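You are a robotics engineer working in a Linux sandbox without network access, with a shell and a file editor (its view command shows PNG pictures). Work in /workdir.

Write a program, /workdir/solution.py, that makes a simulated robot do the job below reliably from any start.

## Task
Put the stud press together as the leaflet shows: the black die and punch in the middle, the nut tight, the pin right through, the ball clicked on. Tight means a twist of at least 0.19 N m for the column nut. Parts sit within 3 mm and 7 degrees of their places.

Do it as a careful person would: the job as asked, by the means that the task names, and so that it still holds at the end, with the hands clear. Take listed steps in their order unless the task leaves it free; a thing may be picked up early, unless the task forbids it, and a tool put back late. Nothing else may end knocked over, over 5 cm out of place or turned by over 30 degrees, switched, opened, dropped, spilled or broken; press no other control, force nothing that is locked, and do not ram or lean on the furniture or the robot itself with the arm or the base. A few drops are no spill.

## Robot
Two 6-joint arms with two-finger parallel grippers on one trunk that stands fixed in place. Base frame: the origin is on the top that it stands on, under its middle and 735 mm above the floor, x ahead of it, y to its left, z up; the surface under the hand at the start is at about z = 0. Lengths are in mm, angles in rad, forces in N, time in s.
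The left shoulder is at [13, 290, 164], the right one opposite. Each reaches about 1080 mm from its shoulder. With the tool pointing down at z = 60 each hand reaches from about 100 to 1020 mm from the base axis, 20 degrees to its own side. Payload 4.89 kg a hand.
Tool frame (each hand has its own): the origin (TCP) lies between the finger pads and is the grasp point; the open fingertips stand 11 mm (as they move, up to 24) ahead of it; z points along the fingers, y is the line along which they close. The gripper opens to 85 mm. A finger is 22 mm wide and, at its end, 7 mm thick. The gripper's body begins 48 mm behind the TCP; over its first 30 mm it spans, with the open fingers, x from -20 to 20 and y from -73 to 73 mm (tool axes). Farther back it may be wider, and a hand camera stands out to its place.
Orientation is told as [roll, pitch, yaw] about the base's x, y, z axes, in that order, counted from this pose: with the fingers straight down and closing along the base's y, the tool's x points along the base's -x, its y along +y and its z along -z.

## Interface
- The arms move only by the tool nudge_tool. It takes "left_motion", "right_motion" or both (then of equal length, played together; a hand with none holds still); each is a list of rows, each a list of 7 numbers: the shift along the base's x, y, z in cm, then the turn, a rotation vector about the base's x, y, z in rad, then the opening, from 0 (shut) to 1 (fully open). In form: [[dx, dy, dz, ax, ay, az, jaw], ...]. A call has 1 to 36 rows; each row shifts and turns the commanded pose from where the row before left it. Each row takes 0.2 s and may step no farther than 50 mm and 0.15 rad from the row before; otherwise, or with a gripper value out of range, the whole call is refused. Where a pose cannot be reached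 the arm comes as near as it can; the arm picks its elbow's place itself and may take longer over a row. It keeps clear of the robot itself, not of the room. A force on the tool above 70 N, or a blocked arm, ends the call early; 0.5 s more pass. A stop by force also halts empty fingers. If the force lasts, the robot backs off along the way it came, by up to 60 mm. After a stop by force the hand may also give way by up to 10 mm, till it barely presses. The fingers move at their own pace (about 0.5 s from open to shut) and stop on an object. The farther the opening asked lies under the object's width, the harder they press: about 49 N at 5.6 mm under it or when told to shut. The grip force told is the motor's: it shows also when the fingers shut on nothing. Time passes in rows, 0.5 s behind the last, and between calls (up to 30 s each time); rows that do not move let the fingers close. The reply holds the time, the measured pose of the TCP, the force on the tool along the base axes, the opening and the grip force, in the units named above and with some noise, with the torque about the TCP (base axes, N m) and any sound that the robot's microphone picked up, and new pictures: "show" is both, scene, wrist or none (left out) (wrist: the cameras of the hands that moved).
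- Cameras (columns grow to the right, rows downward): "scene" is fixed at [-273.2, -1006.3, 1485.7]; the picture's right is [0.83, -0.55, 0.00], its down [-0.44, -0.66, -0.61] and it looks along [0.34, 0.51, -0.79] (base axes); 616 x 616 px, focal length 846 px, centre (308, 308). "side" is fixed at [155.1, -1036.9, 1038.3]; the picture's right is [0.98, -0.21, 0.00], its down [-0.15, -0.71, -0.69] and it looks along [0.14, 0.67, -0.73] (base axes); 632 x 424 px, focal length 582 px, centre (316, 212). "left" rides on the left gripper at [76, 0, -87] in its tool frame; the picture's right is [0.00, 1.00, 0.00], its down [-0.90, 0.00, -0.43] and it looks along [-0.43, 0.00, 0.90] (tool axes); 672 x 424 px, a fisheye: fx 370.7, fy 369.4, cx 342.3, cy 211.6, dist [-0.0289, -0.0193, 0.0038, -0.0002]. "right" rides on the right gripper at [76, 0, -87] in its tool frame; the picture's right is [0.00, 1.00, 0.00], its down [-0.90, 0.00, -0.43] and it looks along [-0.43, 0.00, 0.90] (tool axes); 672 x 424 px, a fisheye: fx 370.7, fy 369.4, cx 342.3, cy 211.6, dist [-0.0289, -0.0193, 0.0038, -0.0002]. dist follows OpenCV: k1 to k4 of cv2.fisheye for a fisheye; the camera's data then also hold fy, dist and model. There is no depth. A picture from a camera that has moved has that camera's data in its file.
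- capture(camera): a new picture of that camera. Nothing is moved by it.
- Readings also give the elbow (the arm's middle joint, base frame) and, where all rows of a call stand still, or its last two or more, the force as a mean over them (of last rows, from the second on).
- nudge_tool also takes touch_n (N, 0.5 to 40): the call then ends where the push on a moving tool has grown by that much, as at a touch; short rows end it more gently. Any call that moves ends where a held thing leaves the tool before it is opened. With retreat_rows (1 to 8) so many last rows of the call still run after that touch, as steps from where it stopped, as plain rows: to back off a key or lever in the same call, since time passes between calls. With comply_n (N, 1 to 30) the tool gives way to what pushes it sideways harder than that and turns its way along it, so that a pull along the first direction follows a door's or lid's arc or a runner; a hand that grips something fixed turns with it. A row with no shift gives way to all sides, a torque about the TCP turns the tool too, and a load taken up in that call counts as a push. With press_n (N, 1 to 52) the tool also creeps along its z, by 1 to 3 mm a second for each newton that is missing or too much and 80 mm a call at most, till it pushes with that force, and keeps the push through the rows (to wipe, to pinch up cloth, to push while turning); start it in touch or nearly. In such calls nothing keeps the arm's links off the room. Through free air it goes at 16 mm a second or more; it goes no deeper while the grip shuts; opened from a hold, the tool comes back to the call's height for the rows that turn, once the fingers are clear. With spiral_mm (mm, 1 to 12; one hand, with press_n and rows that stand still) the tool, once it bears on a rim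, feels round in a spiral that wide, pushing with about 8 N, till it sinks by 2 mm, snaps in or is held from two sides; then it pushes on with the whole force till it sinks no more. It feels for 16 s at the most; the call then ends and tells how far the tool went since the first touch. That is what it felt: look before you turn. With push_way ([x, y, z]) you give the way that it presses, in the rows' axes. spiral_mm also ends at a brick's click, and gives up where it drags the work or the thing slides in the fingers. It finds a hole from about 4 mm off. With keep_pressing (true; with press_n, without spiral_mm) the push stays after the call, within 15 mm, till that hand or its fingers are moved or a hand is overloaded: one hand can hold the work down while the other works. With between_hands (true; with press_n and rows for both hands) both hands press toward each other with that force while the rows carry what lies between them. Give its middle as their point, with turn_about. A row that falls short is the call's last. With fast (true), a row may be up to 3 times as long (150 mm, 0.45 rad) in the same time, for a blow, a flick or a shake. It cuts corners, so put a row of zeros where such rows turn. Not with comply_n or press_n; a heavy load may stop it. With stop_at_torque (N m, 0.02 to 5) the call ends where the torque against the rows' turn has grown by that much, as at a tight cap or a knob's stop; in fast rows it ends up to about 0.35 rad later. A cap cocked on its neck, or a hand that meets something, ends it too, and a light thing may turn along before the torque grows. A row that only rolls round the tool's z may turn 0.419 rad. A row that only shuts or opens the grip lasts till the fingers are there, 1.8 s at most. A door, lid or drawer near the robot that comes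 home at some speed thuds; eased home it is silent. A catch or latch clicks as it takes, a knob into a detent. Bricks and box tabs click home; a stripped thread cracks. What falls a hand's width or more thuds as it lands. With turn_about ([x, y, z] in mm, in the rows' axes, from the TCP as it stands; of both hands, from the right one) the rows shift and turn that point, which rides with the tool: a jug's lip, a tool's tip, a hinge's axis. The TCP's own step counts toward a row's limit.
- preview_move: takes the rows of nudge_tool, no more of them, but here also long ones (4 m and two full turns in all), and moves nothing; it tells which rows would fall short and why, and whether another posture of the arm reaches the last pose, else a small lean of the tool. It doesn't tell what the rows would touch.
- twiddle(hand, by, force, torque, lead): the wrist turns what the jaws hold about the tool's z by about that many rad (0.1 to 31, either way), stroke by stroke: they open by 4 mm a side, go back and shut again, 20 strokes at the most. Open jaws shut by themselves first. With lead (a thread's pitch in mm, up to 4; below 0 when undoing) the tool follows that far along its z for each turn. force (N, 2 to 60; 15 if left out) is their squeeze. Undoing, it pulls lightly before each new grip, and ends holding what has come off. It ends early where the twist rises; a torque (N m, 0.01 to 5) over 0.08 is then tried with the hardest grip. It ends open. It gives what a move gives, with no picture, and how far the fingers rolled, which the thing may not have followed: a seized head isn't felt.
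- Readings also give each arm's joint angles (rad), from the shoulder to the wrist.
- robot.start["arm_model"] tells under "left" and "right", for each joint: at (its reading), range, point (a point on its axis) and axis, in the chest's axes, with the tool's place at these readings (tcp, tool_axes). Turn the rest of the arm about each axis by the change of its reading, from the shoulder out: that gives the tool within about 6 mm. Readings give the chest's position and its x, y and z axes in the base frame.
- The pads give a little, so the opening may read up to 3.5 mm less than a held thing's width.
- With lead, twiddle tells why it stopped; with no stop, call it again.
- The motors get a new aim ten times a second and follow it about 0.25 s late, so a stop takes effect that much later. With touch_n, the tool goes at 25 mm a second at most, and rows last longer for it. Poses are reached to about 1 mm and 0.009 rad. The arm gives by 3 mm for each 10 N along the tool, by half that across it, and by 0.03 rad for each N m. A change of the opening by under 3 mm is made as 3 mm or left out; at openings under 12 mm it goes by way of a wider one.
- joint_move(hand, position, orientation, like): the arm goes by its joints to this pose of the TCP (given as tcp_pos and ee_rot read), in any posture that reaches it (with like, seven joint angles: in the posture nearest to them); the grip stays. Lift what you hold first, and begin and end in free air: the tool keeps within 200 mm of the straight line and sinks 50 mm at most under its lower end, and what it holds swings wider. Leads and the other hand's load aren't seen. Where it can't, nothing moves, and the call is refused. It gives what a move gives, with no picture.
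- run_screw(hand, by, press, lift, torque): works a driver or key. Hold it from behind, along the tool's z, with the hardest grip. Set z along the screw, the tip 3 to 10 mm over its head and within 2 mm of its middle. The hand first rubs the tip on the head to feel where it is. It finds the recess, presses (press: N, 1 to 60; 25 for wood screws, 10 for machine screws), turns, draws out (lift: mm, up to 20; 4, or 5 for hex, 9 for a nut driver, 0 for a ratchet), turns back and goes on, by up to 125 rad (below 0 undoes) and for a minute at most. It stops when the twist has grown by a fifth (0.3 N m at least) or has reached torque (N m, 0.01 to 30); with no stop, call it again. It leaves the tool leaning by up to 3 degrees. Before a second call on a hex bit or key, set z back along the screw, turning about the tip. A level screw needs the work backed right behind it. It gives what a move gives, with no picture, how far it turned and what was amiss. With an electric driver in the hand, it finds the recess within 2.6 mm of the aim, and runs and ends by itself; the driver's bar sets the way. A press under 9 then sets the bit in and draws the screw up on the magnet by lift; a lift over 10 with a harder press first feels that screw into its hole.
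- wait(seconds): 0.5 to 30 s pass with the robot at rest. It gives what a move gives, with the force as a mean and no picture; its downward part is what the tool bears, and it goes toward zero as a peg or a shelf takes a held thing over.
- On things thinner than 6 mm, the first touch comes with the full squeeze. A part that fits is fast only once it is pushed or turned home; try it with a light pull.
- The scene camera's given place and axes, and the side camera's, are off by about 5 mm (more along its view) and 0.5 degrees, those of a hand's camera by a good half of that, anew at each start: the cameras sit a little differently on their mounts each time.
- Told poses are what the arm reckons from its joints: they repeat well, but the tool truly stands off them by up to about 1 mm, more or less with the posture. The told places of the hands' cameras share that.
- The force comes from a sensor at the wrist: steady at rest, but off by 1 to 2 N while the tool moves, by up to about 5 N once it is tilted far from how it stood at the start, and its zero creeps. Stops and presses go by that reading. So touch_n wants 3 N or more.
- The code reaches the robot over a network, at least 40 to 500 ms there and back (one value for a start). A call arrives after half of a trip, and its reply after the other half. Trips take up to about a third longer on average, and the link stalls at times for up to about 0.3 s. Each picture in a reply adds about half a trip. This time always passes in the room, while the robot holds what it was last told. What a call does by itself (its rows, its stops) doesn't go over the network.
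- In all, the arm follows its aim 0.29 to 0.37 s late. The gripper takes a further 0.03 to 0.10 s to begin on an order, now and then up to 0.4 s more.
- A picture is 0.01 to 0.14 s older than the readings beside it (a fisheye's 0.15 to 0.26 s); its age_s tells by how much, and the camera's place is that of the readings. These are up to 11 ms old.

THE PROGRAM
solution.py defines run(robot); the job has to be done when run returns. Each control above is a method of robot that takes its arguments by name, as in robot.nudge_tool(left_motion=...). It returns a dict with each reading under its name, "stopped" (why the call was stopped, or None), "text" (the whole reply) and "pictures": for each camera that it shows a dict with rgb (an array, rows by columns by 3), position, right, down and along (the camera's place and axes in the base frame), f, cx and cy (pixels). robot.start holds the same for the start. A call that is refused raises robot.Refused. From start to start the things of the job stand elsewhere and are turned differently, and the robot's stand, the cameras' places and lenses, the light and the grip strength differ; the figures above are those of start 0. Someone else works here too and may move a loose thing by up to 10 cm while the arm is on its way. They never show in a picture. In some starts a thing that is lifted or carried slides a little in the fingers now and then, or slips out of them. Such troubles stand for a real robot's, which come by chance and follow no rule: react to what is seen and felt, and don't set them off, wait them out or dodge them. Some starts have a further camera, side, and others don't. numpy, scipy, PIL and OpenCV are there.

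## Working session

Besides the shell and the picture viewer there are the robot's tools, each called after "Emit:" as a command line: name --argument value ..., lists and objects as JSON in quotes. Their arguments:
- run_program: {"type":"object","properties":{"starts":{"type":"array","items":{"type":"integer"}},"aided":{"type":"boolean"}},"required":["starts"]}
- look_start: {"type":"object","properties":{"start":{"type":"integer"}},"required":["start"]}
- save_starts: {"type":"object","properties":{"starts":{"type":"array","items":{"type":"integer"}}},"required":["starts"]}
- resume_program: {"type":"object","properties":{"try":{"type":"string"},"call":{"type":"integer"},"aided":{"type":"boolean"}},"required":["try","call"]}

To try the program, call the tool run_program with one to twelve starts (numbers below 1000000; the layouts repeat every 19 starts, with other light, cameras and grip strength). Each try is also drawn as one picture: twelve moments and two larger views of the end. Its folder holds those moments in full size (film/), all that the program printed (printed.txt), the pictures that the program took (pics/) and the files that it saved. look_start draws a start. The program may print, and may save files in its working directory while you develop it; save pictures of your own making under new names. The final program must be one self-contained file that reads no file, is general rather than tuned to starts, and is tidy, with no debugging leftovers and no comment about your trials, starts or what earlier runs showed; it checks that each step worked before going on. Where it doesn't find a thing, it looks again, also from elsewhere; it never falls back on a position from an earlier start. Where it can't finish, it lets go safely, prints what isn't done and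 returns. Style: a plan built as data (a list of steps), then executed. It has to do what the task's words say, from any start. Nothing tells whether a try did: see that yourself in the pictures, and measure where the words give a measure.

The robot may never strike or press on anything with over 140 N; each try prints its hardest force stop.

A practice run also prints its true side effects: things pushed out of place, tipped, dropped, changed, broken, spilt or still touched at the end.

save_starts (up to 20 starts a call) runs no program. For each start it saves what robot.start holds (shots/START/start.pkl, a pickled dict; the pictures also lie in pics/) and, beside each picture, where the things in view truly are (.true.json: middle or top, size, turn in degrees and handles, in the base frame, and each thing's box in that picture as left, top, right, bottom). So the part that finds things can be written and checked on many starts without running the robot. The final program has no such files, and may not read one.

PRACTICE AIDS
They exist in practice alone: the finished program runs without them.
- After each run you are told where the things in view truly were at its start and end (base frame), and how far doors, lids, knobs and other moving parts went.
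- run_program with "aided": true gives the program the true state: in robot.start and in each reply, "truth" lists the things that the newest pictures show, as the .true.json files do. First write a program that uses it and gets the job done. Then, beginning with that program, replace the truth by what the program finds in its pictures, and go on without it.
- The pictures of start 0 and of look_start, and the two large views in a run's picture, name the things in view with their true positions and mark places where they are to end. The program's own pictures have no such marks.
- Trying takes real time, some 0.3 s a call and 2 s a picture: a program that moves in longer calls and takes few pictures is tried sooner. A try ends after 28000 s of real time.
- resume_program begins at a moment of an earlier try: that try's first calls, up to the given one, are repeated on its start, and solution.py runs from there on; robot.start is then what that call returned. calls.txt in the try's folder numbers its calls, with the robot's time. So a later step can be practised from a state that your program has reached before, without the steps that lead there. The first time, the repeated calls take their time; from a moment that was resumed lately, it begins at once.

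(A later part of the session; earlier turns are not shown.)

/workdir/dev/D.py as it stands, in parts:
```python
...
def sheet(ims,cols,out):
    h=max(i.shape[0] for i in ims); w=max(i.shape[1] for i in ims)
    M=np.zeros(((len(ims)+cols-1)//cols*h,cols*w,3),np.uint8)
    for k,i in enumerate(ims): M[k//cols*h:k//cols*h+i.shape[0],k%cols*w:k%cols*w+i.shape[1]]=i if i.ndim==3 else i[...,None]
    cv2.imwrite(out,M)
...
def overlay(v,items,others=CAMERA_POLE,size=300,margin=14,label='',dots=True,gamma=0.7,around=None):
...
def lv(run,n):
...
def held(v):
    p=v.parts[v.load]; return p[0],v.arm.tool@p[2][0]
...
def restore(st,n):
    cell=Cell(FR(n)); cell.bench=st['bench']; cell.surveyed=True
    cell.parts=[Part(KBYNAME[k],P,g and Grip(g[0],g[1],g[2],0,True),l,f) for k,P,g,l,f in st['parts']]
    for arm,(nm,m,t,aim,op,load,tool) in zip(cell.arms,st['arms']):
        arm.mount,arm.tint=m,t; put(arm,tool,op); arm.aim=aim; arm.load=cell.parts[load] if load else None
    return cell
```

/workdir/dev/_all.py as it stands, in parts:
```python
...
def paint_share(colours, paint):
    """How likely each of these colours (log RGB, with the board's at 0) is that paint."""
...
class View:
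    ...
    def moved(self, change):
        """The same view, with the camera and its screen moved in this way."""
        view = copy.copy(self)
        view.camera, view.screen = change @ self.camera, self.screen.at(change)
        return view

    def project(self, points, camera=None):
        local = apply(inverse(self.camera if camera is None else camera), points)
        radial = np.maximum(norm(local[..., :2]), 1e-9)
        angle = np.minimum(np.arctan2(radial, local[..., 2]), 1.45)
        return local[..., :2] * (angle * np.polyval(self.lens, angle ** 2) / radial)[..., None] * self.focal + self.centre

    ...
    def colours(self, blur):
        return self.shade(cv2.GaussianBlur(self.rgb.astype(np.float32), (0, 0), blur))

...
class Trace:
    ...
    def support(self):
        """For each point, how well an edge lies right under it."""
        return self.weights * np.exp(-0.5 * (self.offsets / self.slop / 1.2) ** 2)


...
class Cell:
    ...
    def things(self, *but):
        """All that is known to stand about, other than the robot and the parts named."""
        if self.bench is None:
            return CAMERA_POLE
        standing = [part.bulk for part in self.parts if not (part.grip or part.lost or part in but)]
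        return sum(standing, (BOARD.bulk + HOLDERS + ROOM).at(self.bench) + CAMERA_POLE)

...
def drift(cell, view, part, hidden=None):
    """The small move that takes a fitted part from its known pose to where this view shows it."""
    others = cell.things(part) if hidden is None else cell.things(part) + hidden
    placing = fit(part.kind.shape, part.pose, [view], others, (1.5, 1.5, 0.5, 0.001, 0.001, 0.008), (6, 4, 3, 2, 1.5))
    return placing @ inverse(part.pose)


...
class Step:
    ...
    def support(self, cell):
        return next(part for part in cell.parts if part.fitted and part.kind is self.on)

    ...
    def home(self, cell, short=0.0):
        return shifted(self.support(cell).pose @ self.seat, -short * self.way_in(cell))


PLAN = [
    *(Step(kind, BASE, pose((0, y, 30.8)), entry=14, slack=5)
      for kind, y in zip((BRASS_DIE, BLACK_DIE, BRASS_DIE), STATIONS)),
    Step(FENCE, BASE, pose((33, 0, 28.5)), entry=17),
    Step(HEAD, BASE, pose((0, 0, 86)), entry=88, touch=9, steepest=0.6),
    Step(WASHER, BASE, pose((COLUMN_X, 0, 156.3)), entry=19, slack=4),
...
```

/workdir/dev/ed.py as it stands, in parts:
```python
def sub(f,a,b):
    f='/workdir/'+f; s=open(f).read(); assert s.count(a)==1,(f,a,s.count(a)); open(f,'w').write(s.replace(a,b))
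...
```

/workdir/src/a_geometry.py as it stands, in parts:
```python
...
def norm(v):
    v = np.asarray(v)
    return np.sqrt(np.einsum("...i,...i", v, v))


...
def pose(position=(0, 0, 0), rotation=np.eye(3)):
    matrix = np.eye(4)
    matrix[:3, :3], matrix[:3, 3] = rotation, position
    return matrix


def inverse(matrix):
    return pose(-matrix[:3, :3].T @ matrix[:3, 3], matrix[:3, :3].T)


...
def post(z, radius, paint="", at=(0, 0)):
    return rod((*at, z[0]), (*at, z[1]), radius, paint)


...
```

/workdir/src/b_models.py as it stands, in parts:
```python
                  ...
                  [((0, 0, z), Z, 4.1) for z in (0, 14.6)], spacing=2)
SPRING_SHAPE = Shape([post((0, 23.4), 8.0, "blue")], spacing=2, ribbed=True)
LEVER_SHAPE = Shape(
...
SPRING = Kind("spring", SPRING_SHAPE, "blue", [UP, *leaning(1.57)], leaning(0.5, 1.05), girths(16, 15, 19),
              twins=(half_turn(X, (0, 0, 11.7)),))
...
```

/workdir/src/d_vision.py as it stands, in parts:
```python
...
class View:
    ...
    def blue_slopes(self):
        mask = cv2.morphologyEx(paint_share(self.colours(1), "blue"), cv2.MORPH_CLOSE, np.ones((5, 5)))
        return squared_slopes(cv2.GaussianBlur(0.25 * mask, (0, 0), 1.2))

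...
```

```bash
cd /workdir; cat src/j_plan.py dev/x_log.py dev/D.py dev/ed.py dev/build.py dev/L.sh dev/v.py dev/tl.py
```

```text
# ---------------------------------------------------------------- the plan

NUT_TORQUE, THREAD_PITCH = 0.3, 1.25
TRIES = 8


@dataclass
class Step:
    """One part, and how it is fitted to the part that it goes `on`, in that part's frame."""
    kind: Kind
    on: Kind
    seat: np.ndarray
    entry: float  # how far short of its seat it first meets something
    way: tuple = (0, 0, -1)  # the direction in which it goes in
    touch: float = 5.0  # the push at which it counts as having caught
    slack: float = 0.0  # how far it may be left to slide home by its weight
    steepest: float = 1.0  # how far the hand may lean
    rest: float = 0.0  # how far short of its seat it stays until `finish` drives it home
    finish: Callable = None

    def support(self, cell):
        return next(part for part in cell.parts if part.fitted and part.kind is self.on)

    def way_in(self, cell):
        return self.support(cell).pose[:3, :3] @ self.way

    def home(self, cell, short=0.0):
        return shifted(self.support(cell).pose @ self.seat, -short * self.way_in(cell))


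PLAN = [
    *(Step(kind, BASE, pose((0, y, 30.8)), entry=14, slack=5)
      for kind, y in zip((BRASS_DIE, BLACK_DIE, BRASS_DIE), STATIONS)),
    Step(FENCE, BASE, pose((33, 0, 28.5)), entry=17),
    Step(HEAD, BASE, pose((0, 0, 86)), entry=88, touch=9, steepest=0.6),
    Step(WASHER, BASE, pose((COLUMN_X, 0, 156.3)), entry=19, slack=4),
    Step(NUT, BASE, pose((COLUMN_X, 0, 162.6)), entry=12.5, rest=8.3, finish=screw_down),
    *(Step(SPRING, HEAD, pose((0, y, 15.8)), entry=4) for y in STATIONS),
    *(Step(kind, HEAD, pose((0, y, -12.3)), entry=52, slack=5)
      for kind, y in zip((BRASS_PUNCH, BLACK_PUNCH, BRASS_PUNCH), STATIONS)),
    Step(LEVER, HEAD, pose((0, 0, 52)), entry=21),
    Step(PIN, HEAD, pose((PIVOT_X, 23.5, 61), turn_onto(Z, -Y)), entry=42, way=(0, 1, 0), touch=8),
    Step(KNOB, LEVER, pose((HANDLE_X, 0, 79)), entry=13.5, steepest=1.7, rest=1.3, finish=click_on),
]
KIT = [step.kind for step in PLAN]


def carry_out(cell, step):
    """Fit the step's part; after a setback, go on from wherever the part then is."""
    part, placed = None, False
    for _ in range(TRIES):
        try:
            placed = placed and is_seated(cell, part, step, second_look(cell, part))
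            if not placed:
                arm = next((arm for arm in cell.arms if arm.load), None)
                if arm and arm.load is not part:
                    put_down(cell, arm)
                if not (arm and arm.load):
                    part = seek(cell, step.kind, KIT, step.home(cell))
                    arm = fetch(cell, part, step)
                arm = make_ready(cell, arm, step)
                fit_in(cell, arm, step)
                placed = True
                let_go(arm)
                if not is_seated(cell, part, step, [cell.view(arm)]):
                    continue
            if step.finish:
                step.finish(cell, part, step)
            part.fitted = True
            return True
        except Setback as setback:
            print(f"Setback: {setback}.")
            if part:
                part.setbacks += 1
    return False


def withdraw(cell):
    """Put down whatever is still held, and take both hands away from the press."""
    for arm in cell.arms:
        with suppress(Setback):
            if arm.load:
                put_down(cell, arm)
        with suppress(Setback):
            cell.park(arm, np.array([[*apply(cell.bench, (50, 0, 120)), 130]]))


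def run(robot):
    cell, remaining = Cell(robot), list(PLAN)
    try:
        get_bearings(cell)
        survey(cell, KIT)
        while remaining and carry_out(cell, remaining[0]):
            remaining.pop(0)
    except (Setback, Missing, robot.Refused) as trouble:
        print(f"Stopping: {trouble}.")
    if cell.bench is not None:
        withdraw(cell)
    print("Not fitted: " + ", ".join(step.kind.name for step in remaining) + "." if remaining else "The press is assembled.")
# ---- development hooks
import pickle as _pk, time as _t, traceback as _tb, functools as _ft, resource as _rs
_S=dict(n=0,cell=None,calls=0,depth=0)
def _f(x):
    if isinstance(x,np.ndarray): return str(np.round(x[:3,3] if x.shape==(4,4) else x,1).tolist()).replace(', ',' ')
    if isinstance(x,(float,np.floating)): return '%.2f'%x
    return str(x)
def log(*a):
    c=_S['cell']; clock=max(arm.reply['clock'] for arm in c.arms) if c else 0
    open('log.txt','a').write('%5.0f #%d '%(clock,_S['calls'])+' '.join(_f(x) for x in a)+'\n')
def _state():
    c=_S['cell']
    return dict(bench=c.bench,parts=[(p.kind.name,p.pose,p.grip and (p.grip.hold,p.grip.width,p.grip.cost),p.lost,p.fitted) for p in c.parts],
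        arms=[(a.name,a.mount,a.tint,a.aim,a.opening,a.load and c.parts.index(a.load),a.tool) for a in c.arms],calls=_S['calls'])
def _save(view,tag):
    _S['n']+=1; name='v%03d_%s.pkl'%(_S['n'],tag.replace(' ','_'))
    _pk.dump(dict(png=cv2.imencode('.png',view.rgb)[1],told=view.told,camera=view.camera,focal=view.focal,centre=view.centre,lens=view.lens,size=view.size,hand=view.arm.name,
        screen=list(vars(view.screen).values()),state=_state(),truth=view.arm.reply.get('truth')),open(name,'wb')); return name[:4]
_view=Cell.view
def _v(self,arm):
    v=_view(self,arm); v.tag=_save(v,[f.name for f in _tb.extract_stack() if f.name in('find_base','get_bearings','survey','examine','examine_ball','pick_up','hand_over','inspect_ball','line_up','second_look','come_over','screw_down','carry_out')][-1]+'_'+_S.get('kind','')); return v
Cell.view=_v
def _wrap(name,after=None,before=None):
    f=globals()[name]
    @_ft.wraps(f)
    def g(*a,**k):
        t=_t.process_time(); b=before(*a,**k) if before else None
        try: r=f(*a,**k)
        except (Setback,Missing) as e: log('!!',name,e); raise
        if after: log(name,*after(r,b,*a,**k),'cpu%.1f'%(_t.process_time()-t))
        return r
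    globals()[name]=g
_tilt=lambda T:round(math.degrees(angle_between(T[:3,2],Z)))
_lean=lambda T:round(math.degrees(angle_between(T[:3,2],-Z)))
def _b(cell,T): return inverse(cell.bench)@T
_wrap('get_bearings',lambda r,b,c:(c.bench,heading(c.bench[:3,0])*1e3,*[a.mount for a in c.arms]))
_wrap('survey',lambda r,b,c,*a,**k:[' '.join('%s%s/%d'%(p.kind.name.replace('brass ','').replace('black ','b'),str(p.middle.round().astype(int).tolist()).replace(', ',' '),_tilt(p.pose)) for p in c.parts if not p.fitted)])
_idf=identify
def identify(w,*a,**k):
    r=_idf(w,*a,**k); _S['score']=[round(float(f[0]),2) for f in r]; return r
_wrap('examine',lambda r,b,c,p:(p.kind.name,[v.tag for v in r],p.middle,'moved',norm(p.middle-b),'tilt',_tilt(p.pose),_S.get('score')),lambda c,p:p.middle)
_wrap('examine_ball',lambda r,b,c,p,v:(len(v),-p.pose[:3,2]))
_wrap('choose_pick',lambda r,b,c,p,s:('NONE',) if r is None else (r[0].name,'lean',_lean(r[2]),'w',r[1].width,'cost',r[1].cost,'mid',apply(r[1].hold,p.kind.shape.centre),'rel',_lean(r[1].hold)))
_wrap('reach_in',lambda r,b,arm,tool,p:('corr',b,'miss',(arm.tool-tool)[:3,3],arm.reply['stopped'] or ''),lambda arm,tool,p:(tool-backed(arm.aim,-STANDOFF))[:3,3])
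_wrap('pick_up',lambda r,b,c,p,a,g,t:('width',a.width,'F',a.force))
_wrap('hand_over',lambda r,b,c,g,s:(r.name,'width',r.width,r.tool,_lean(r.tool)))
_wrap('inspect_ball',lambda r,b,c,a:(r,(-a.load.grip.hold[:3,2]*100).round()))
_wrap('put_down',lambda r,b,c,a:(a.tool,))
def _hold(r,b,c,a,v):
    h=a.load.grip.hold; k=a.load.kind
    return v.tag,'d',apply(h,k.shape.centre)-apply(b,k.shape.centre),'rot',np.degrees(rotvec_of(h[:3,:3]@b[:3,:3].T))[1],'sup',edge_support(k.shape,a.tool@h,[v],c.things())
_wrap('measure_hold',_hold,lambda c,a,v:a.load.grip.hold)
_wrap('line_up',lambda r,b,c,a,s:('drift',_S['drift'],'short',r[1],'lean',_lean(r[0]),'yaw',a.yaw_of(r[0])))
_dr=drift
def drift(c,v,p,h=None):
    r=_dr(c,v,p,h); _S['drift']=np.r_[apply(r,p.pose[:3,3])-p.pose[:3,3],heading(r[:3,0])*1e3]; return r
_lu=line_up
def line_up(c,a,s):
    r=_lu(c,a,s); _S['goal']=r[0]; _S['way']=s.way_in(c); return r
_mv=Arm.move
def _m(self,*g,**k):
    r=_mv(self,*g,**k)
    if ('touch_n' in k or 'press_n' in k) and _tb.extract_stack()[-2].name in('fit_in','click_on'):
        log('   ','spiral' if 'spiral_mm' in k else 'press' if 'press_n' in k else 'touch','off',(self.tool-_S['goal'])[:3,3],'F',self.force,'w',self.width,(r or '')[:60],self.reply.get('heard') or '')
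    return r
Arm.move=_m
_sc=Arm.screw
def _s(self,*a):
    r=_sc(self,*a); log('    screw',self.tool,self.reply['stopped'],self.reply[self.name+'_joint angles'][-1],repr(self.reply['text'][:330])); return r
Arm.screw=_s
_wrap('fit_in')
_lk=likeness
def likeness(*a):
    r=_lk(*a); _S['like']=r; _S['likepose']=a[1]; return r
_wrap('is_seated',lambda r,b,c,p,s,v:(r,[x.tag for x in v],'like',_S['like'],'off',(_S['likepose']-p.pose)[:3,3],'drift',_S['drift']),lambda *a:_S.update(like=0.))
_ri=reach_in
def reach_in(*a):
    _S['prelike']=_S.get('like'); log('    like',_S.get('like')); return _ri(*a)
for _n in('screw_down','click_on','seek','make_ready'): _wrap(_n)
_co=carry_out
def carry_out(c,s):
    _S['kind']=s.kind.name; k=[i for i,x in enumerate(PLAN) if x is s][0]; _pk.dump(_state(),open('state%02d.pkl'%k,'wb'))
    log('== STEP',k,s.kind.name,'rss',_rs.getrusage(0).ru_maxrss//1024); return _co(c,s)
class _R:
    def __init__(s,r): s._r=r
    def __getattr__(s,n):
        x=getattr(s._r,n)
        if n in('nudge_tool','twiddle','capture','preview_move','wait'):
            def g(**k):
                _S['calls']+=1; r=x(**k)
                if r.get('heard') : log('    heard',r['heard'])
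                if r.get('stopped') and 'touch_n' not in k and 'press_n' not in k and n!='twiddle' or 'out of reach' in r.get('text',''): log('    STOP',r.get('stopped'),[r[h+'_joint angles'] for h in HANDS] if 'out of reach' in r['text'] else '',_tb.extract_stack()[-3].name)
                return r
            return g
        return x
_ci=Cell.__init__
def _c(self,robot): _ci(self,robot); _S['cell']=self
Cell.__init__=_c
_run=run
def run(robot):
    try: _run(_R(robot)); log('END')
    except Exception: log(_tb.format_exc()); raise
from S import *
class FakeArm:
    def __init__(s,name,mount): s.name=name; s.mount=mount; s.tint=None
def loadview(f,arm):
    d=pickle.load(open(f,'rb')); v=View.__new__(View)
    for k in ('rgb','told','focal','centre','lens','size'): setattr(v,k,d[k])
    v.screen=Bulk(*d['screen']); v.arm=arm[d['hand']]; v.camera=v.told@v.arm.mount; v.name=os.path.basename(f)[:-4]; v.data=d
    return v
def loadrun(d):
    arms={}
    for h in HANDS:
        m,bench=pickle.load(open(f'{d}/{h}.pkl','rb')); arms[h]=FakeArm(h,m)
    return [loadview(f,arms) for f in sorted(glob.glob(d+'/v[0-9]*.pkl'))],bench
def sheet(ims,cols,out):
    h=max(i.shape[0] for i in ims); w=max(i.shape[1] for i in ims)
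    M=np.zeros(((len(ims)+cols-1)//cols*h,cols*w,3),np.uint8)
    for k,i in enumerate(ims): M[k//cols*h:k//cols*h+i.shape[0],k%cols*w:k%cols*w+i.shape[1]]=i if i.ndim==3 else i[...,None]
    cv2.imwrite(out,M)
def plain(v,sc=1,mask=False):
    im=(255*(v.rgb[...,::-1]/255.)**0.75)
    if mask: im=im*(0.5+0.5*v.free[...,None])
    im=cv2.resize(im.astype(np.uint8)[::-1,::-1],None,fx=sc,fy=sc,interpolation=cv2.INTER_AREA)
    cv2.putText(im,v.name,(3,12),0,0.45,(0,255,255),1); return im
def overlay(v,items,others=CAMERA_POLE,size=300,margin=14,label='',dots=True,gamma=0.7,around=None):
    uv=np.concatenate([v.project(apply(T,Trace(v,sh,T,others).points)) for sh,T in items])
    al=np.concatenate([v.project(apply(T,sh.skin)) for sh,T in (around or items)])
    c=(al.min(0)+al.max(0))/2; half=(al.max(0)-al.min(0)).max()/2+margin; sc=size/2/half
    M=np.array([[-sc,0,size/2+sc*c[0]],[0,-sc,size/2+sc*c[1]]])
    im=cv2.warpAffine((255*(v.rgb[...,::-1]/255.)**gamma).astype(np.uint8),M,(size,size),flags=cv2.INTER_CUBIC)
    if dots:
        for p in uv@M[:,:2].T+M[:,2]: cv2.circle(im,(int(p[0]*16),int(p[1]*16)),12,(255,0,255),-1,cv2.LINE_AA,4)
    cv2.putText(im,label or v.name,(3,12),0,0.42,(0,255,255),1)
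    return im
RUNS=[3,4,5,7,8,9,12,13,17,18]
def truth(r): return pickle.load(open(f'../runs/013_start{r}/truth.pkl','rb'))
def fixed(b): return (BASE_SHAPE.bulk+BOARD.bulk+HOLDERS+ROOM).at(b)+CAMERA_POLE
KINDS={'stud die':BRASS_DIE,'eyelet die':BLACK_DIE,'stud punch':BRASS_PUNCH,'eyelet punch':BLACK_PUNCH,'return spring':SPRING,'column nut':NUT,'thick washer':WASHER,'handle ball':KNOB,'press head':HEAD,'press lever':LEVER,'edge fence':FENCE,'pivot pin':PIN}
def prep(r):
    vs,b=loadrun(f'../runs/013_start{r}'); F=fixed(b)
    g=apply(b,np.array([(x,y,11) for x in range(-130,180,15) for y in range(-400,400,15)]))
    for h in HANDS:
        m=[v for v in vs if v.arm.name==h and 'base' in v.name]
        m[0].arm.tint=np.median(np.concatenate([v.sample(v.rgb,v.project(g[v.shows(g,F)])) for v in m]),0)
    for v in vs: v.screen=v.screen+ROOM[1:].at(b)+CAMERA_POLE
    return vs,b,F
def judge(finds,T):
    out=[]
    for t in T:
        k=KINDS[t['name']]; c=[(norm(apply(f[2],k.shape.centre)-t['centre']),i) for i,f in enumerate(finds) if f[1] is k]
        if not c: out.append((k.name,None)); continue
        d,i=min(c); f=finds[i]; tilt=math.degrees(angle_between(f[2][:3,2],Z))
        if k.twins: tilt=min(tilt,180-tilt)
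        dy=0
        if not k.round and t['tilt']<45: m=180 if k is FENCE else 360; dy=(math.degrees(heading(f[2][:3,0]))-90-t['yaw']+m/2)%m-m/2
        out.append((k.name,d,0 if k is KNOB else tilt-t['tilt'],dy,f[0],f,t))
    return out
KBYNAME={k.name:k for k in [BASE]+list(KINDS.values())}
def lv(run,n):
    f=glob.glob(f'../runs/{run}/v{n:03d}_*.pkl')[0]; d=pickle.load(open(f,'rb')); v=View.__new__(View)
    for k in ('told','focal','centre','lens','size','camera'): setattr(v,k,d[k])
    v.rgb=cv2.imdecode(d['png'],1); st=d['state']; a=[a for a in st['arms'] if a[0]==d['hand']][0]
    v.arm=FakeArm(a[0],a[1]); v.arm.tint=a[2]; v.arm.aim=a[3]; v.arm.opening=a[4]; v.arm.tool=a[6]; v.load=a[5]
    v.screen=Bulk(*d['screen']); v.name=os.path.basename(f)[:-4]; v.data=d; v.state=st; v.bench=st['bench']
    v.parts=[(KBYNAME[p[0]],)+tuple(p[1:]) for p in st['parts']]
    v.truth=d['truth']
    return v
def things_of(v,*but):
    return sum([p[0].shape.bulk.at(p[1]) for i,p in enumerate(v.parts) if not(p[2] or p[3] or i in but or p[0] in but)],(BOARD.bulk+HOLDERS+ROOM).at(v.bench)+CAMERA_POLE)
def held(v):
    p=v.parts[v.load]; return p[0],v.arm.tool@p[2][0]
class FR:
    def __init__(s,n): s.start=pickle.load(open(f'../shots/{n%19}/start.pkl','rb'))
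def put(arm,T,width=None):
    arm.reply=dict(arm.reply); arm.reply[arm.name+'_tcp_pos']=T[:3,3].tolist(); arm.reply[arm.name+'_ee_rot']=Rotation.from_matrix(T[:3,:3]@DOWN).as_euler('xyz').tolist(); arm.aim=T
    if width is not None: arm.reply[arm.name+'_width']=width; arm.opening=width
def restore(st,n):
    cell=Cell(FR(n)); cell.bench=st['bench']; cell.surveyed=True
    cell.parts=[Part(KBYNAME[k],P,g and Grip(g[0],g[1],g[2],0,True),l,f) for k,P,g,l,f in st['parts']]
    for arm,(nm,m,t,aim,op,load,tool) in zip(cell.arms,st['arms']):
        arm.mount,arm.tint=m,t; put(arm,tool,op); arm.aim=aim; arm.load=cell.parts[load] if load else None
    return cell
def sub(f,a,b):
    f='/workdir/'+f; s=open(f).read(); assert s.count(a)==1,(f,a,s.count(a)); open(f,'w').write(s.replace(a,b))
def fn(f,name,new,indent=''):
    """replace a whole def/class"""
    import re
    f='/workdir/'+f; L=open(f).read().split('\n')
    a=[i for i,l in enumerate(L) if re.match(indent+r'(def|class) '+name+r'\b',l)]; assert len(a)==1,(name,a); a=a[0]; b=a+1
    while b<len(L) and (not L[b].strip() or L[b].startswith(indent+' ')): b+=1
    while not L[b-1].strip(): b-=1
    open(f,'w').write('\n'.join(L[:a]+new.strip('\n').split('\n')+L[b:]))
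import glob,sys
def source(upto='z'):
    return '\n\n'.join(open(f).read().strip('\n')+'\n' for f in sorted(glob.glob('/workdir/src/*.py')) if f.split('/')[-1][0]<=upto)
if __name__=='__main__':
    extra=''.join('\n\n'+open(f).read() for f in sys.argv[2:])
    open('/workdir/solution.py','w').write(source(sys.argv[1] if len(sys.argv)>1 else 'z')+extra)
#!/bin/bash
# L.sh run fromstep tostep
awk -v a="STEP $2 " -v b="STEP $3 " 'index($0,a){p=1} index($0,b){p=0} p' /workdir/runs/$1/log.txt | grep -v "  like\| seek cpu\|make_ready cpu\|fit_in cpu\|!! fit_in\|!! make_r" | sed "s/stopped in row [0-9]* (\(left\|right\) hand): //; s/the force on the tool changed*.*/chg/; s/it sank and bears.*/sank/; s/ cpu[0-9]\.[0-9]*//; s/'clock.*//; s/'//g; s/measure_hold/hold/; s/choose_pick/pick/" | cut -c1-${4:-160}
"""v.py run n1 n2 ... [-m margin] [-s size] [-at x,y,z] : crops around the held part / given point, with model dots"""
from D import *
import argparse
ap=argparse.ArgumentParser(); ap.add_argument('items',nargs='+'); ap.add_argument('-m',type=float,default=90); ap.add_argument('-s',type=int,default=400); ap.add_argument('-c',type=int,default=4)
ap.add_argument('-at'); ap.add_argument('-full',action='store_true'); ap.add_argument('-dots',action='store_true'); ap.add_argument('-t'); a=ap.parse_args()
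ims=[]
for it in a.items:
    if 'start' in it: run=it; continue
    v=lv(run,int(it)); lab=run.split('_')[1][5:]+' '+v.name
    if a.t and v.truth: print(lab,[(t['name'].split()[0],[int(x) for x in t['centre']],t['tilt']) for t in v.truth if any(w in t['name'] for w in a.t.split(','))])
    if a.full: v.name=lab; ims.append(plain(v,a.s/672)); continue
    if a.at: P=apply(v.bench,[float(x) for x in a.at.split(',')])
    elif v.load: k,T=held(v); P=apply(T,k.shape.centre)
    else: P=apply(v.arm.tool,(0,0,55))
    items=[(p[0].shape,p[1]) for p in v.parts if not p[2] and not p[3]]+([(held(v)[0].shape,held(v)[1])] if v.load else [])
    ims.append(overlay(v,items,things_of(v),size=a.s,margin=a.m,dots=a.dots,label=lab,around=[(Shape([ball((0,0,0),1)],spacing=.5),pose(P))],gamma=.8))
sheet(ims,min(a.c,len(ims)),'../tmp/o.png')
"""timeline of truth changes of things that are not being handled; and nominal-vs-truth at line_up"""
from D import *
def load(f):
    d=pickle.load(open(f,'rb')); return d['truth'],d['state'],d['hand']
for run in sys.argv[1:]:
    print('=====',run); known=[]; last=None
    for f in sorted(glob.glob(f'../runs/{run}/v[0-9]*.pkl')):
        T,st,hand=load(f); nm=os.path.basename(f)[:-4]
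        if not T: continue
        used=set(); out=[]
        T=[t for t in T if t['name'] in KINDS]
        rest=[]
        for t in T:
            c=[i for i,k in enumerate(known) if k['name']==t['name'] and i not in used and norm(np.array(k['centre'])-t['centre'])<2.3 and abs(k['tilt']-t['tilt'])<5]
            if c: used.add(c[0])
            else: rest.append(t)
        for t in rest:
            c=[i for i,k in enumerate(known) if k['name']==t['name'] and i not in used]
            total={'stud die':2,'stud punch':2,'return spring':3}.get(t['name'],1)
            if sum(k['name']==t['name'] for k in known)<total: known.append(t); used.add(len(known)-1); continue
            i=min(c,key=lambda i:norm(np.array(known[i]['centre'])-t['centre'])); used.add(i); o=known[i]; known[i]=t
            if nm.split('_')[-1]!=KINDS[t['name']].name.split()[-1] or not any(w in nm for w in ('line_up','carry_out','inspect')): out.append('%s %s/%d->%s/%d'%(t['name'],[int(x) for x in o['centre']],o['tilt'],[int(x) for x in t['centre']],t['tilt']))
        a=[a for a in st['arms'] if a[0]==hand][0]
        if 'line_up' in nm and a[5] and not (last and 'line_up' in last):
            p=st['parts'][a[5]]; k=KBYNAME[p[0]]; P=a[6]@p[2][0]; c=apply(P,k.shape.centre)
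            tr=min((t for t in T if KINDS[t['name']] is k),key=lambda t:norm(t['centre']-c),default=None)
            if tr:
                e=tr['centre']-c; ti=math.degrees(angle_between(P[:3,2],Z)); ti=min(ti,180-ti) if k.twins else ti; tt=min(tr['tilt'],180-tr['tilt']) if k.twins else tr['tilt']
                if norm(e)>2.2 or abs(tt-ti)>2.5 and k not in (KNOB,PIN): out.append('HOLD err tool-frame %s tilt %d vs %d'%(a[6][:3,:3].T@e,tt,ti))
        if out: print(nm,'; '.join(out).replace(', ',' '))
        last=nm
```

```bash
cd /workdir/dev; cat t30.py S.py; ls ../runs/016_start1 | grep spring; ls ../runs/016_start0 | grep spring | tr '\n' ' '
```

```text
from D import *
import re
def tr(v,k,P): return min((t for t in v.truth if KINDS.get(t['name']) is k),key=lambda t:norm(t['centre']-P),default=None)
for s in (0,1,3,4,5):
    run=f'016_start{s}'; last=None; ex=[]
    for f in sorted(glob.glob(f'../runs/{run}/v*_spring.pkl')):
        nm=os.path.basename(f); n=int(nm[1:4]); v=lv(run,n); cell=restore(v.state,s)
        if 'line_up' in nm and not (last and 'line_up' in last):
            arm=[a for a in cell.arms if a.load][0]; h=arm.load.grip.hold; measure_hold(cell,arm,v); H=arm.load.grip.hold; P=apply(arm.tool@H,SPRING_SHAPE.centre)
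            print(s,n,'hold d',apply(H,SPRING_SHAPE.centre)-apply(h,SPRING_SHAPE.centre),'rot %.1f'%np.degrees(angle_between(H[:3,2],h[:3,2])),'sup %.2f'%edge_support(SPRING_SHAPE,arm.tool@H,[v],cell.things()),'err',P-tr(v,SPRING,P)['centre'])
        if 'carry_out' in nm:
            k=sum(p.fitted for p in cell.parts)-1; step=PLAN[k]; head=step.support(cell); head.pose=cell.bench@PLAN[4].seat
            part=min((p for p in cell.parts if p.kind is SPRING and not p.fitted),key=lambda p:norm(p.middle-step.home(cell)[:3,3]))
            import _all; L=[]; o=_all.likeness
            def lk(*a): L.append((round(o(*a),2),a[1])); return L[-1][0]
            _all.likeness=lk; r=is_seated(cell,part,step,[v]); _all.likeness=o
            t=tr(v,SPRING,part.middle); print(s,n,'   seat',r,[l[0] for l in L],'truth tilt',t['tilt'],round(norm(t['centre']-part.middle)))
        if 'examine' in nm: ex.append(v)
        if 'pick_up' in nm:
            P=apply(v.arm.tool,Z*60); part=min((p for p in cell.parts if p.kind is SPRING and not p.fitted),key=lambda p:norm(p.middle-P)); c=part.middle*[1,1,0]; w=np.array([50,50,0])
            fs=identify([SPRING],ex[-2:],c-w,c+w+Z*80,cell.things(part),1.5); sc,_,T=fs[0]; Q=apply(T,SPRING_SHAPE.centre); t=tr(v,SPRING,Q); ti=np.degrees(angle_between(T[:3,2],Z))
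            print(s,n,'      exam %.2f'%sc,Q-t['centre'],'old',part.middle-t['centre'],round(min(ti,180-ti)),t['tilt'],'picklike %.2f'%likeness(SPRING,fit(SPRING_SHAPE,T,[v],cell.things(part),(1.5,1.5,.3,.005,.005,0),(6,4,3,2,1.5)),[v],cell.things(part)))
        last=nm
import build,sys,pickle,glob,os,json,time
_f='/workdir/tmp/_all%d.py'%os.getpid()
open(_f,'w').write(build.source()); os.replace(_f,'/workdir/dev/_all.py')
from _all import *
np.set_printoptions(precision=2,suppress=True,linewidth=170)
v076_examine_spring.pkl
v077_examine_spring.pkl
v078_pick_up_spring.pkl
v079_line_up_spring.pkl
v080_line_up_spring.pkl
v081_carry_out_spring.pkl
v082_second_look_spring.pkl
v083_second_look_spring.pkl
v084_examine_spring.pkl
v085_examine_spring.pkl
v086_pick_up_spring.pkl
v087_line_up_spring.pkl
v088_line_up_spring.pkl
v089_carry_out_spring.pkl
v090_examine_spring.pkl
v091_examine_spring.pkl
v092_pick_up_spring.pkl
v093_line_up_spring.pkl
v094_carry_out_spring.pkl
v095_second_look_spring.pkl
v096_second_look_spring.pkl
v073_examine_spring.pkl v074_examine_spring.pkl v075_pick_up_spring.pkl v076_line_up_spring.pkl v077_carry_out_spring.pkl v078_examine_spring.pkl v079_examine_spring.pkl v080_pick_up_spring.pkl v081_line_up_spring.pkl v082_line_up_spring.pkl v083_carry_out_spring.pkl v084_second_look_spring.pkl v085_second_look_spring.pkl v086_examine_spring.pkl v087_examine_spring.pkl v088_examine_spring.pkl v089_examine_spring.pkl v090_examine_spring.pkl v091_examine_spring.pkl v092_pick_up_spring.pkl v093_line_up_spring.pkl v094_line_up_spring.pkl v095_carry_out_spring.pkl v096_examine_spring.pkl v097_examine_spring.pkl v098_pick_up_spring.pkl v099_line_up_spring.pkl v100_carry_out_spring.pkl 
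```

```bash
cd /workdir/dev; cat > t31.py <<'E'
from D import *
ims=[]
for s,n in ((1,87),(4,68),(4,74),(0,76),(1,90),(1,91),(0,90),(0,91)):
    v=lv(f'016_start{s}',n); cell=restore(v.state,s)
    if v.load: k,T=held(v)
    else:
        t=min((t for t in v.truth if t['name']=='return spring'),key=lambda t:norm(v.project(np.array(t['centre'],float))-v.centre)); T=pose(np.array(t['centre'])-Z*11.7)
    ims.append(overlay(v,[(SPRING_SHAPE,T)],cell.things(*[p for p in cell.parts if p.kind is SPRING]),size=300,margin=18,label=f'{s} {n}'))
    m=cv2.morphologyEx(paint_share(v.colours(1), "blue"), cv2.MORPH_CLOSE, np.ones((5, 5))); v.rgb=np.repeat((m*255).astype(np.uint8)[...,None],3,2)
    ims.append(overlay(v,[(SPRING_SHAPE,T)],cell.things(*[p for p in cell.parts if p.kind is SPRING]),size=300,margin=18,label=f'{s} {n}'))
sheet(ims,4,'../tmp/o.png')
E
python3 t31.py
```

```text
(no output)
```

View /workdir/tmp/o.png

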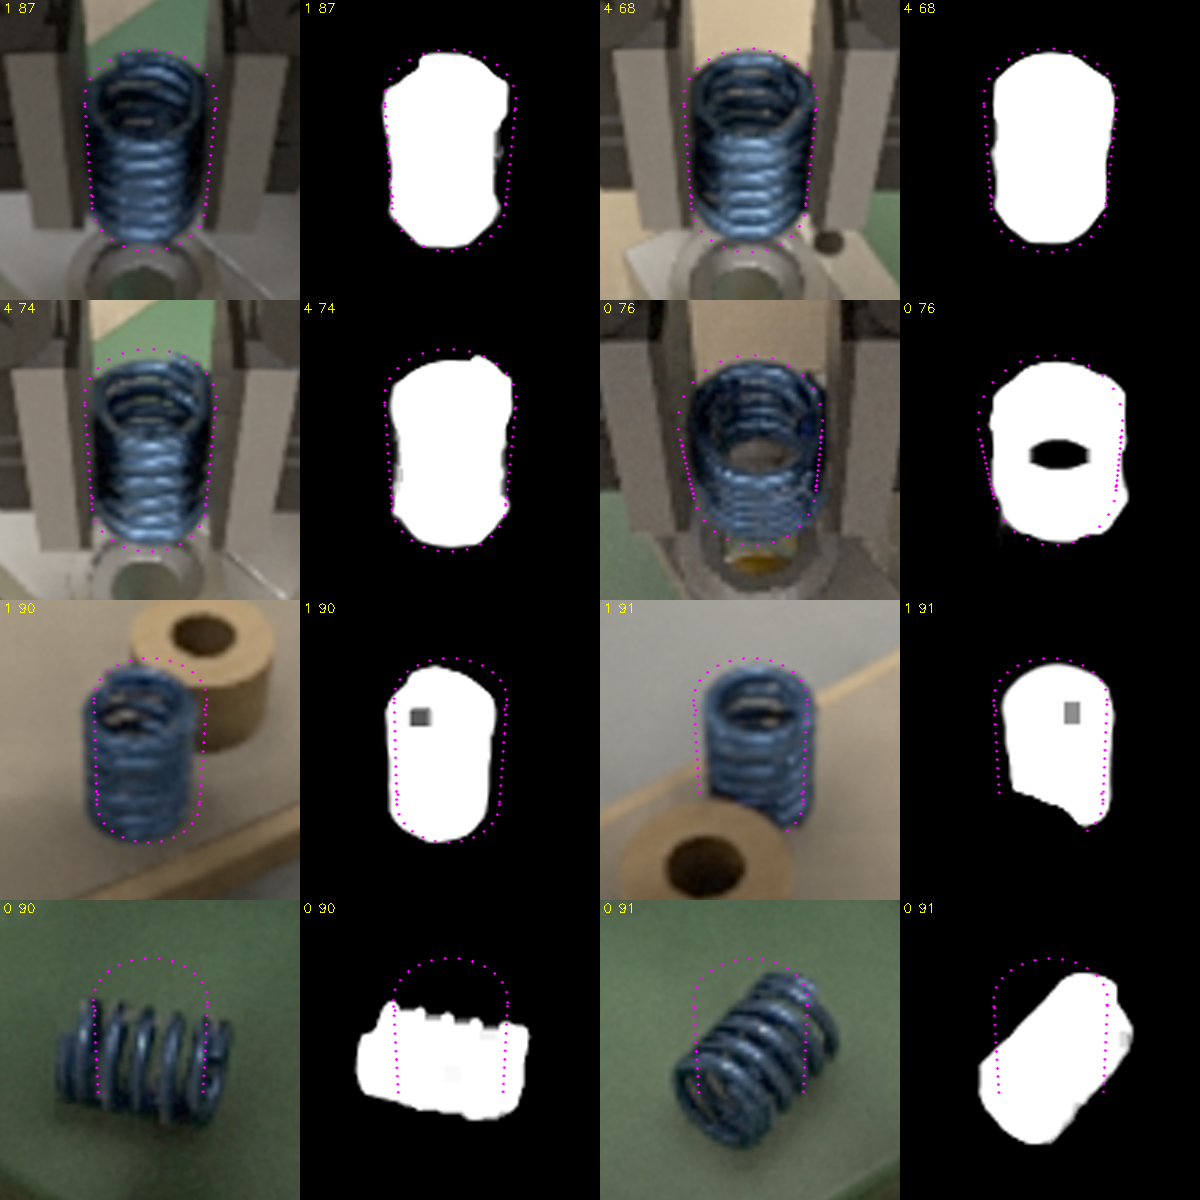

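```bash
cd /workdir/dev; python3 - <<'E'
from ed import *
sub('src/d_vision.py','''        mask = cv2.morphologyEx(paint_share(self.colours(1), "blue"), cv2.MORPH_CLOSE, np.ones((5, 5)))
''','''        mask = cv2.erode(cv2.dilate(paint_share(self.colours(1), "blue"), np.ones((7, 7))), np.ones((5, 5)))
''')
sub('src/b_models.py','post((0, 23.4), 8.0, "blue")','post((0, 23.4), 7.9, "blue")')
E
python3 t30.py
```

```text
0 75       exam 0.89 [ 0.26 -0.15  0.34] old [ 1.01 -0.9   0.38] 1 0 picklike 0.75
0 76 hold d [ 0.43 -0.79 -0.13] rot 0.1 sup 0.86 err [ 0.31 -1.67  0.21]
0 77    seat True [np.float64(0.46)] truth tilt 0 0
0 80       exam 0.94 [ 0.68 -0.7  -0.07] old [ 0.9  -0.68  0.24] 2 0 picklike 0.89
0 81 hold d [ 0.79 -0.69  0.24] rot 0.2 sup 0.94 err [ 0.47 -1.05 -0.51]
0 83    seat False [np.float64(0.0)] truth tilt 0 52
0 92       exam 0.72 [0.13 1.88 0.36] old [-0.38  2.06 -0.37] 77 90 picklike 0.61
0 93 hold d [-0.75  0.05 -0.45] rot 0.1 sup 0.74 err [-1.16  1.67 -1.03]
0 95    seat True [np.float64(0.73)] truth tilt 15 3
0 98       exam 0.87 [ 0.76 -0.11  0.35] old [ 0.75 -0.36  0.21] 1 0 picklike 0.58
0 99 hold d [ 1.14 -0.79 -0.11] rot 0.3 sup 0.88 err [ 0.14 -0.93  0.11]
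0 100    seat True [np.float64(0.47)] truth tilt 0 1
1 78       exam 0.88 [-0.79  0.11 -0.11] old [-0.53  0.03  0.36] 3 0 picklike 0.90
1 79 hold d [-0.33 -0.28  0.16] rot 0.2 sup 0.78 err [-0.33  0.35  0.17]
1 81    seat False [] truth tilt 0 1
1 86       exam 0.89 [ 0.82  1.18 -0.3 ] old [0.83 1.09 0.41] 0 0 picklike 0.93
1 87 hold d [-0.08  0.59  0.08] rot 0.0 sup 0.90 err [-0.21  0.28  1.15]
1 89    seat True [np.float64(0.51)] truth tilt 60 5
1 92       exam 0.89 [ 0.45  1.33 -1.09] old [ 0.45  1.52 -2.8 ] 3 0 picklike 0.90
1 93 hold d [-0.48  0.46 -0.14] rot 0.1 sup 0.98 err [ 0.76  1.87 -1.24]
1 94    seat False [np.float64(0.28)] truth tilt 110 13
3 65       exam 0.92 [ 0.17  0.35 -0.13] old [0.25 0.21 0.26] 2 0 picklike 0.94
3 66 hold d [-1.3  -0.01 -0.46] rot 0.0 sup 0.92 err [0.12 0.08 0.39]
3 67    seat False [] truth tilt 0 1
3 70       exam 0.89 [0.51 0.54 0.14] old [0.76 0.81 0.27] 0 0 picklike 0.89
3 71 hold d [0.67 0.22 0.11] rot 0.1 sup 0.95 err [0.12 0.43 0.32]
3 73    seat False [] truth tilt 52 5
3 76       exam 0.81 [-0.43  0.43  0.28] old [-0.32  0.17  0.16] 4 0 picklike 0.74
3 79       exam 0.85 [-0.02  0.5  -0.34] old [-0.15  0.17  0.35] 2 0 picklike 0.76
3 82       exam 0.86 [ 0.25  0.26 -0.54] old [0.21 0.26 0.37] 3 0 picklike 0.81
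3 85       exam 0.84 [ 0.21  0.35 -0.38] old [0.18 0.   0.22] 2 0 picklike 0.79
3 88       exam 0.86 [-0.06  0.24 -0.27] old [-0.19  0.27  0.23] 3 0 picklike 0.80
3 89 hold d [-0.68  0.29 -0.69] rot 0.1 sup 0.96 err [-0.89 -0.72  0.61]
3 90    seat False [] truth tilt 0 1
4 67       exam 0.88 [1.34 0.22 0.09] old [1.22 0.3  0.36] 2 0 picklike 0.89
4 68 hold d [-0.59 -0.28  0.49] rot 0.3 sup 0.95 err [ 0.98  0.06 -0.76]
4 70    seat False [] truth tilt 0 1
4 73       exam 0.85 [1.06 0.11 0.11] old [1.03 1.22 0.26] 4 0 picklike 0.77
4 74 hold d [-0.19 -0.2   0.27] rot 0.0 sup 0.88 err [ 0.04 -0.07  0.77]
4 76    seat True [np.float64(0.5)] truth tilt 69 4
4 79       exam 0.86 [ 0.97  0.49 -0.14] old [1.04 0.49 0.35] 1 0 picklike 0.91
4 80 hold d [ 0.17 -0.4  -0.08] rot 0.2 sup 0.92 err [-0.25 -0.45  1.21]
4 82    seat True [np.float64(0.69)] truth tilt 0 2
5 68       exam 0.88 [-0.48 -1.15 -0.03] old [-0.45 -1.09  0.43] 2 0 picklike 0.91
5 69 hold d [0.86 0.02 0.2 ] rot 0.2 sup 0.88 err [-0.62 -1.46  0.13]
5 70    seat False [] truth tilt 63 6
5 73       exam 0.88 [-0.55 -0.91 -0.23] old [-0.7  -0.88  0.55] 0 0 picklike 0.88
5 74 hold d [ 0.58 -0.41 -0.17] rot 0.0 sup 0.87 err [-0.88 -1.84  0.6 ]
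5 76    seat True [np.float64(0.61)] truth tilt 0 2
5 79       exam 0.82 [-0.67 -0.86 -0.09] old [-0.37 -0.94  0.54] 2 0 picklike 0.79
5 82       exam 0.82 [-0.53 -1.03 -0.33] old [-0.7  -1.17 -2.23] 1 0 picklike 0.75
5 83 hold d [ 0.52 -0.31 -0.83] rot 0.2 sup 0.90 err [-0.34 -1.06 -0.54]
5 84    seat False [] truth tilt 0 3
```

```bash
cd /workdir/dev; cat > t31.py <<'E'
from D import *
ims=[]
for s,n in ((0,77),(1,81),(3,67),(4,70),(1,89),(4,76),(5,76),(0,95)):
    v=lv(f'016_start{s}',n); cell=restore(v.state,s)
    k=sum(p.fitted for p in cell.parts)-1; step=PLAN[k]; head=step.support(cell); head.pose=cell.bench@PLAN[4].seat
    part=min((p for p in cell.parts if p.kind is SPRING and not p.fitted),key=lambda p:norm(p.middle-step.home(cell)[:3,3])); part.pose=T=step.home(cell)
    v=v.moved(inverse(drift(cell,v,head)))
    ims.append(overlay(v,[(SPRING_SHAPE,T)],cell.things(part),size=300,margin=18,label=f'{s} {n}'))
    m=cv2.erode(cv2.dilate(paint_share(v.colours(1), "blue"), np.ones((7, 7))), np.ones((5, 5))); v.rgb=np.repeat((m*255).astype(np.uint8)[...,None],3,2)
    ims.append(overlay(v,[(SPRING_SHAPE,T)],cell.things(part),size=300,margin=18,label=f'{s} {n}'))
sheet(ims,4,'../tmp/o.png')
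E
python3 t31.py
```

```text
(no output)
```

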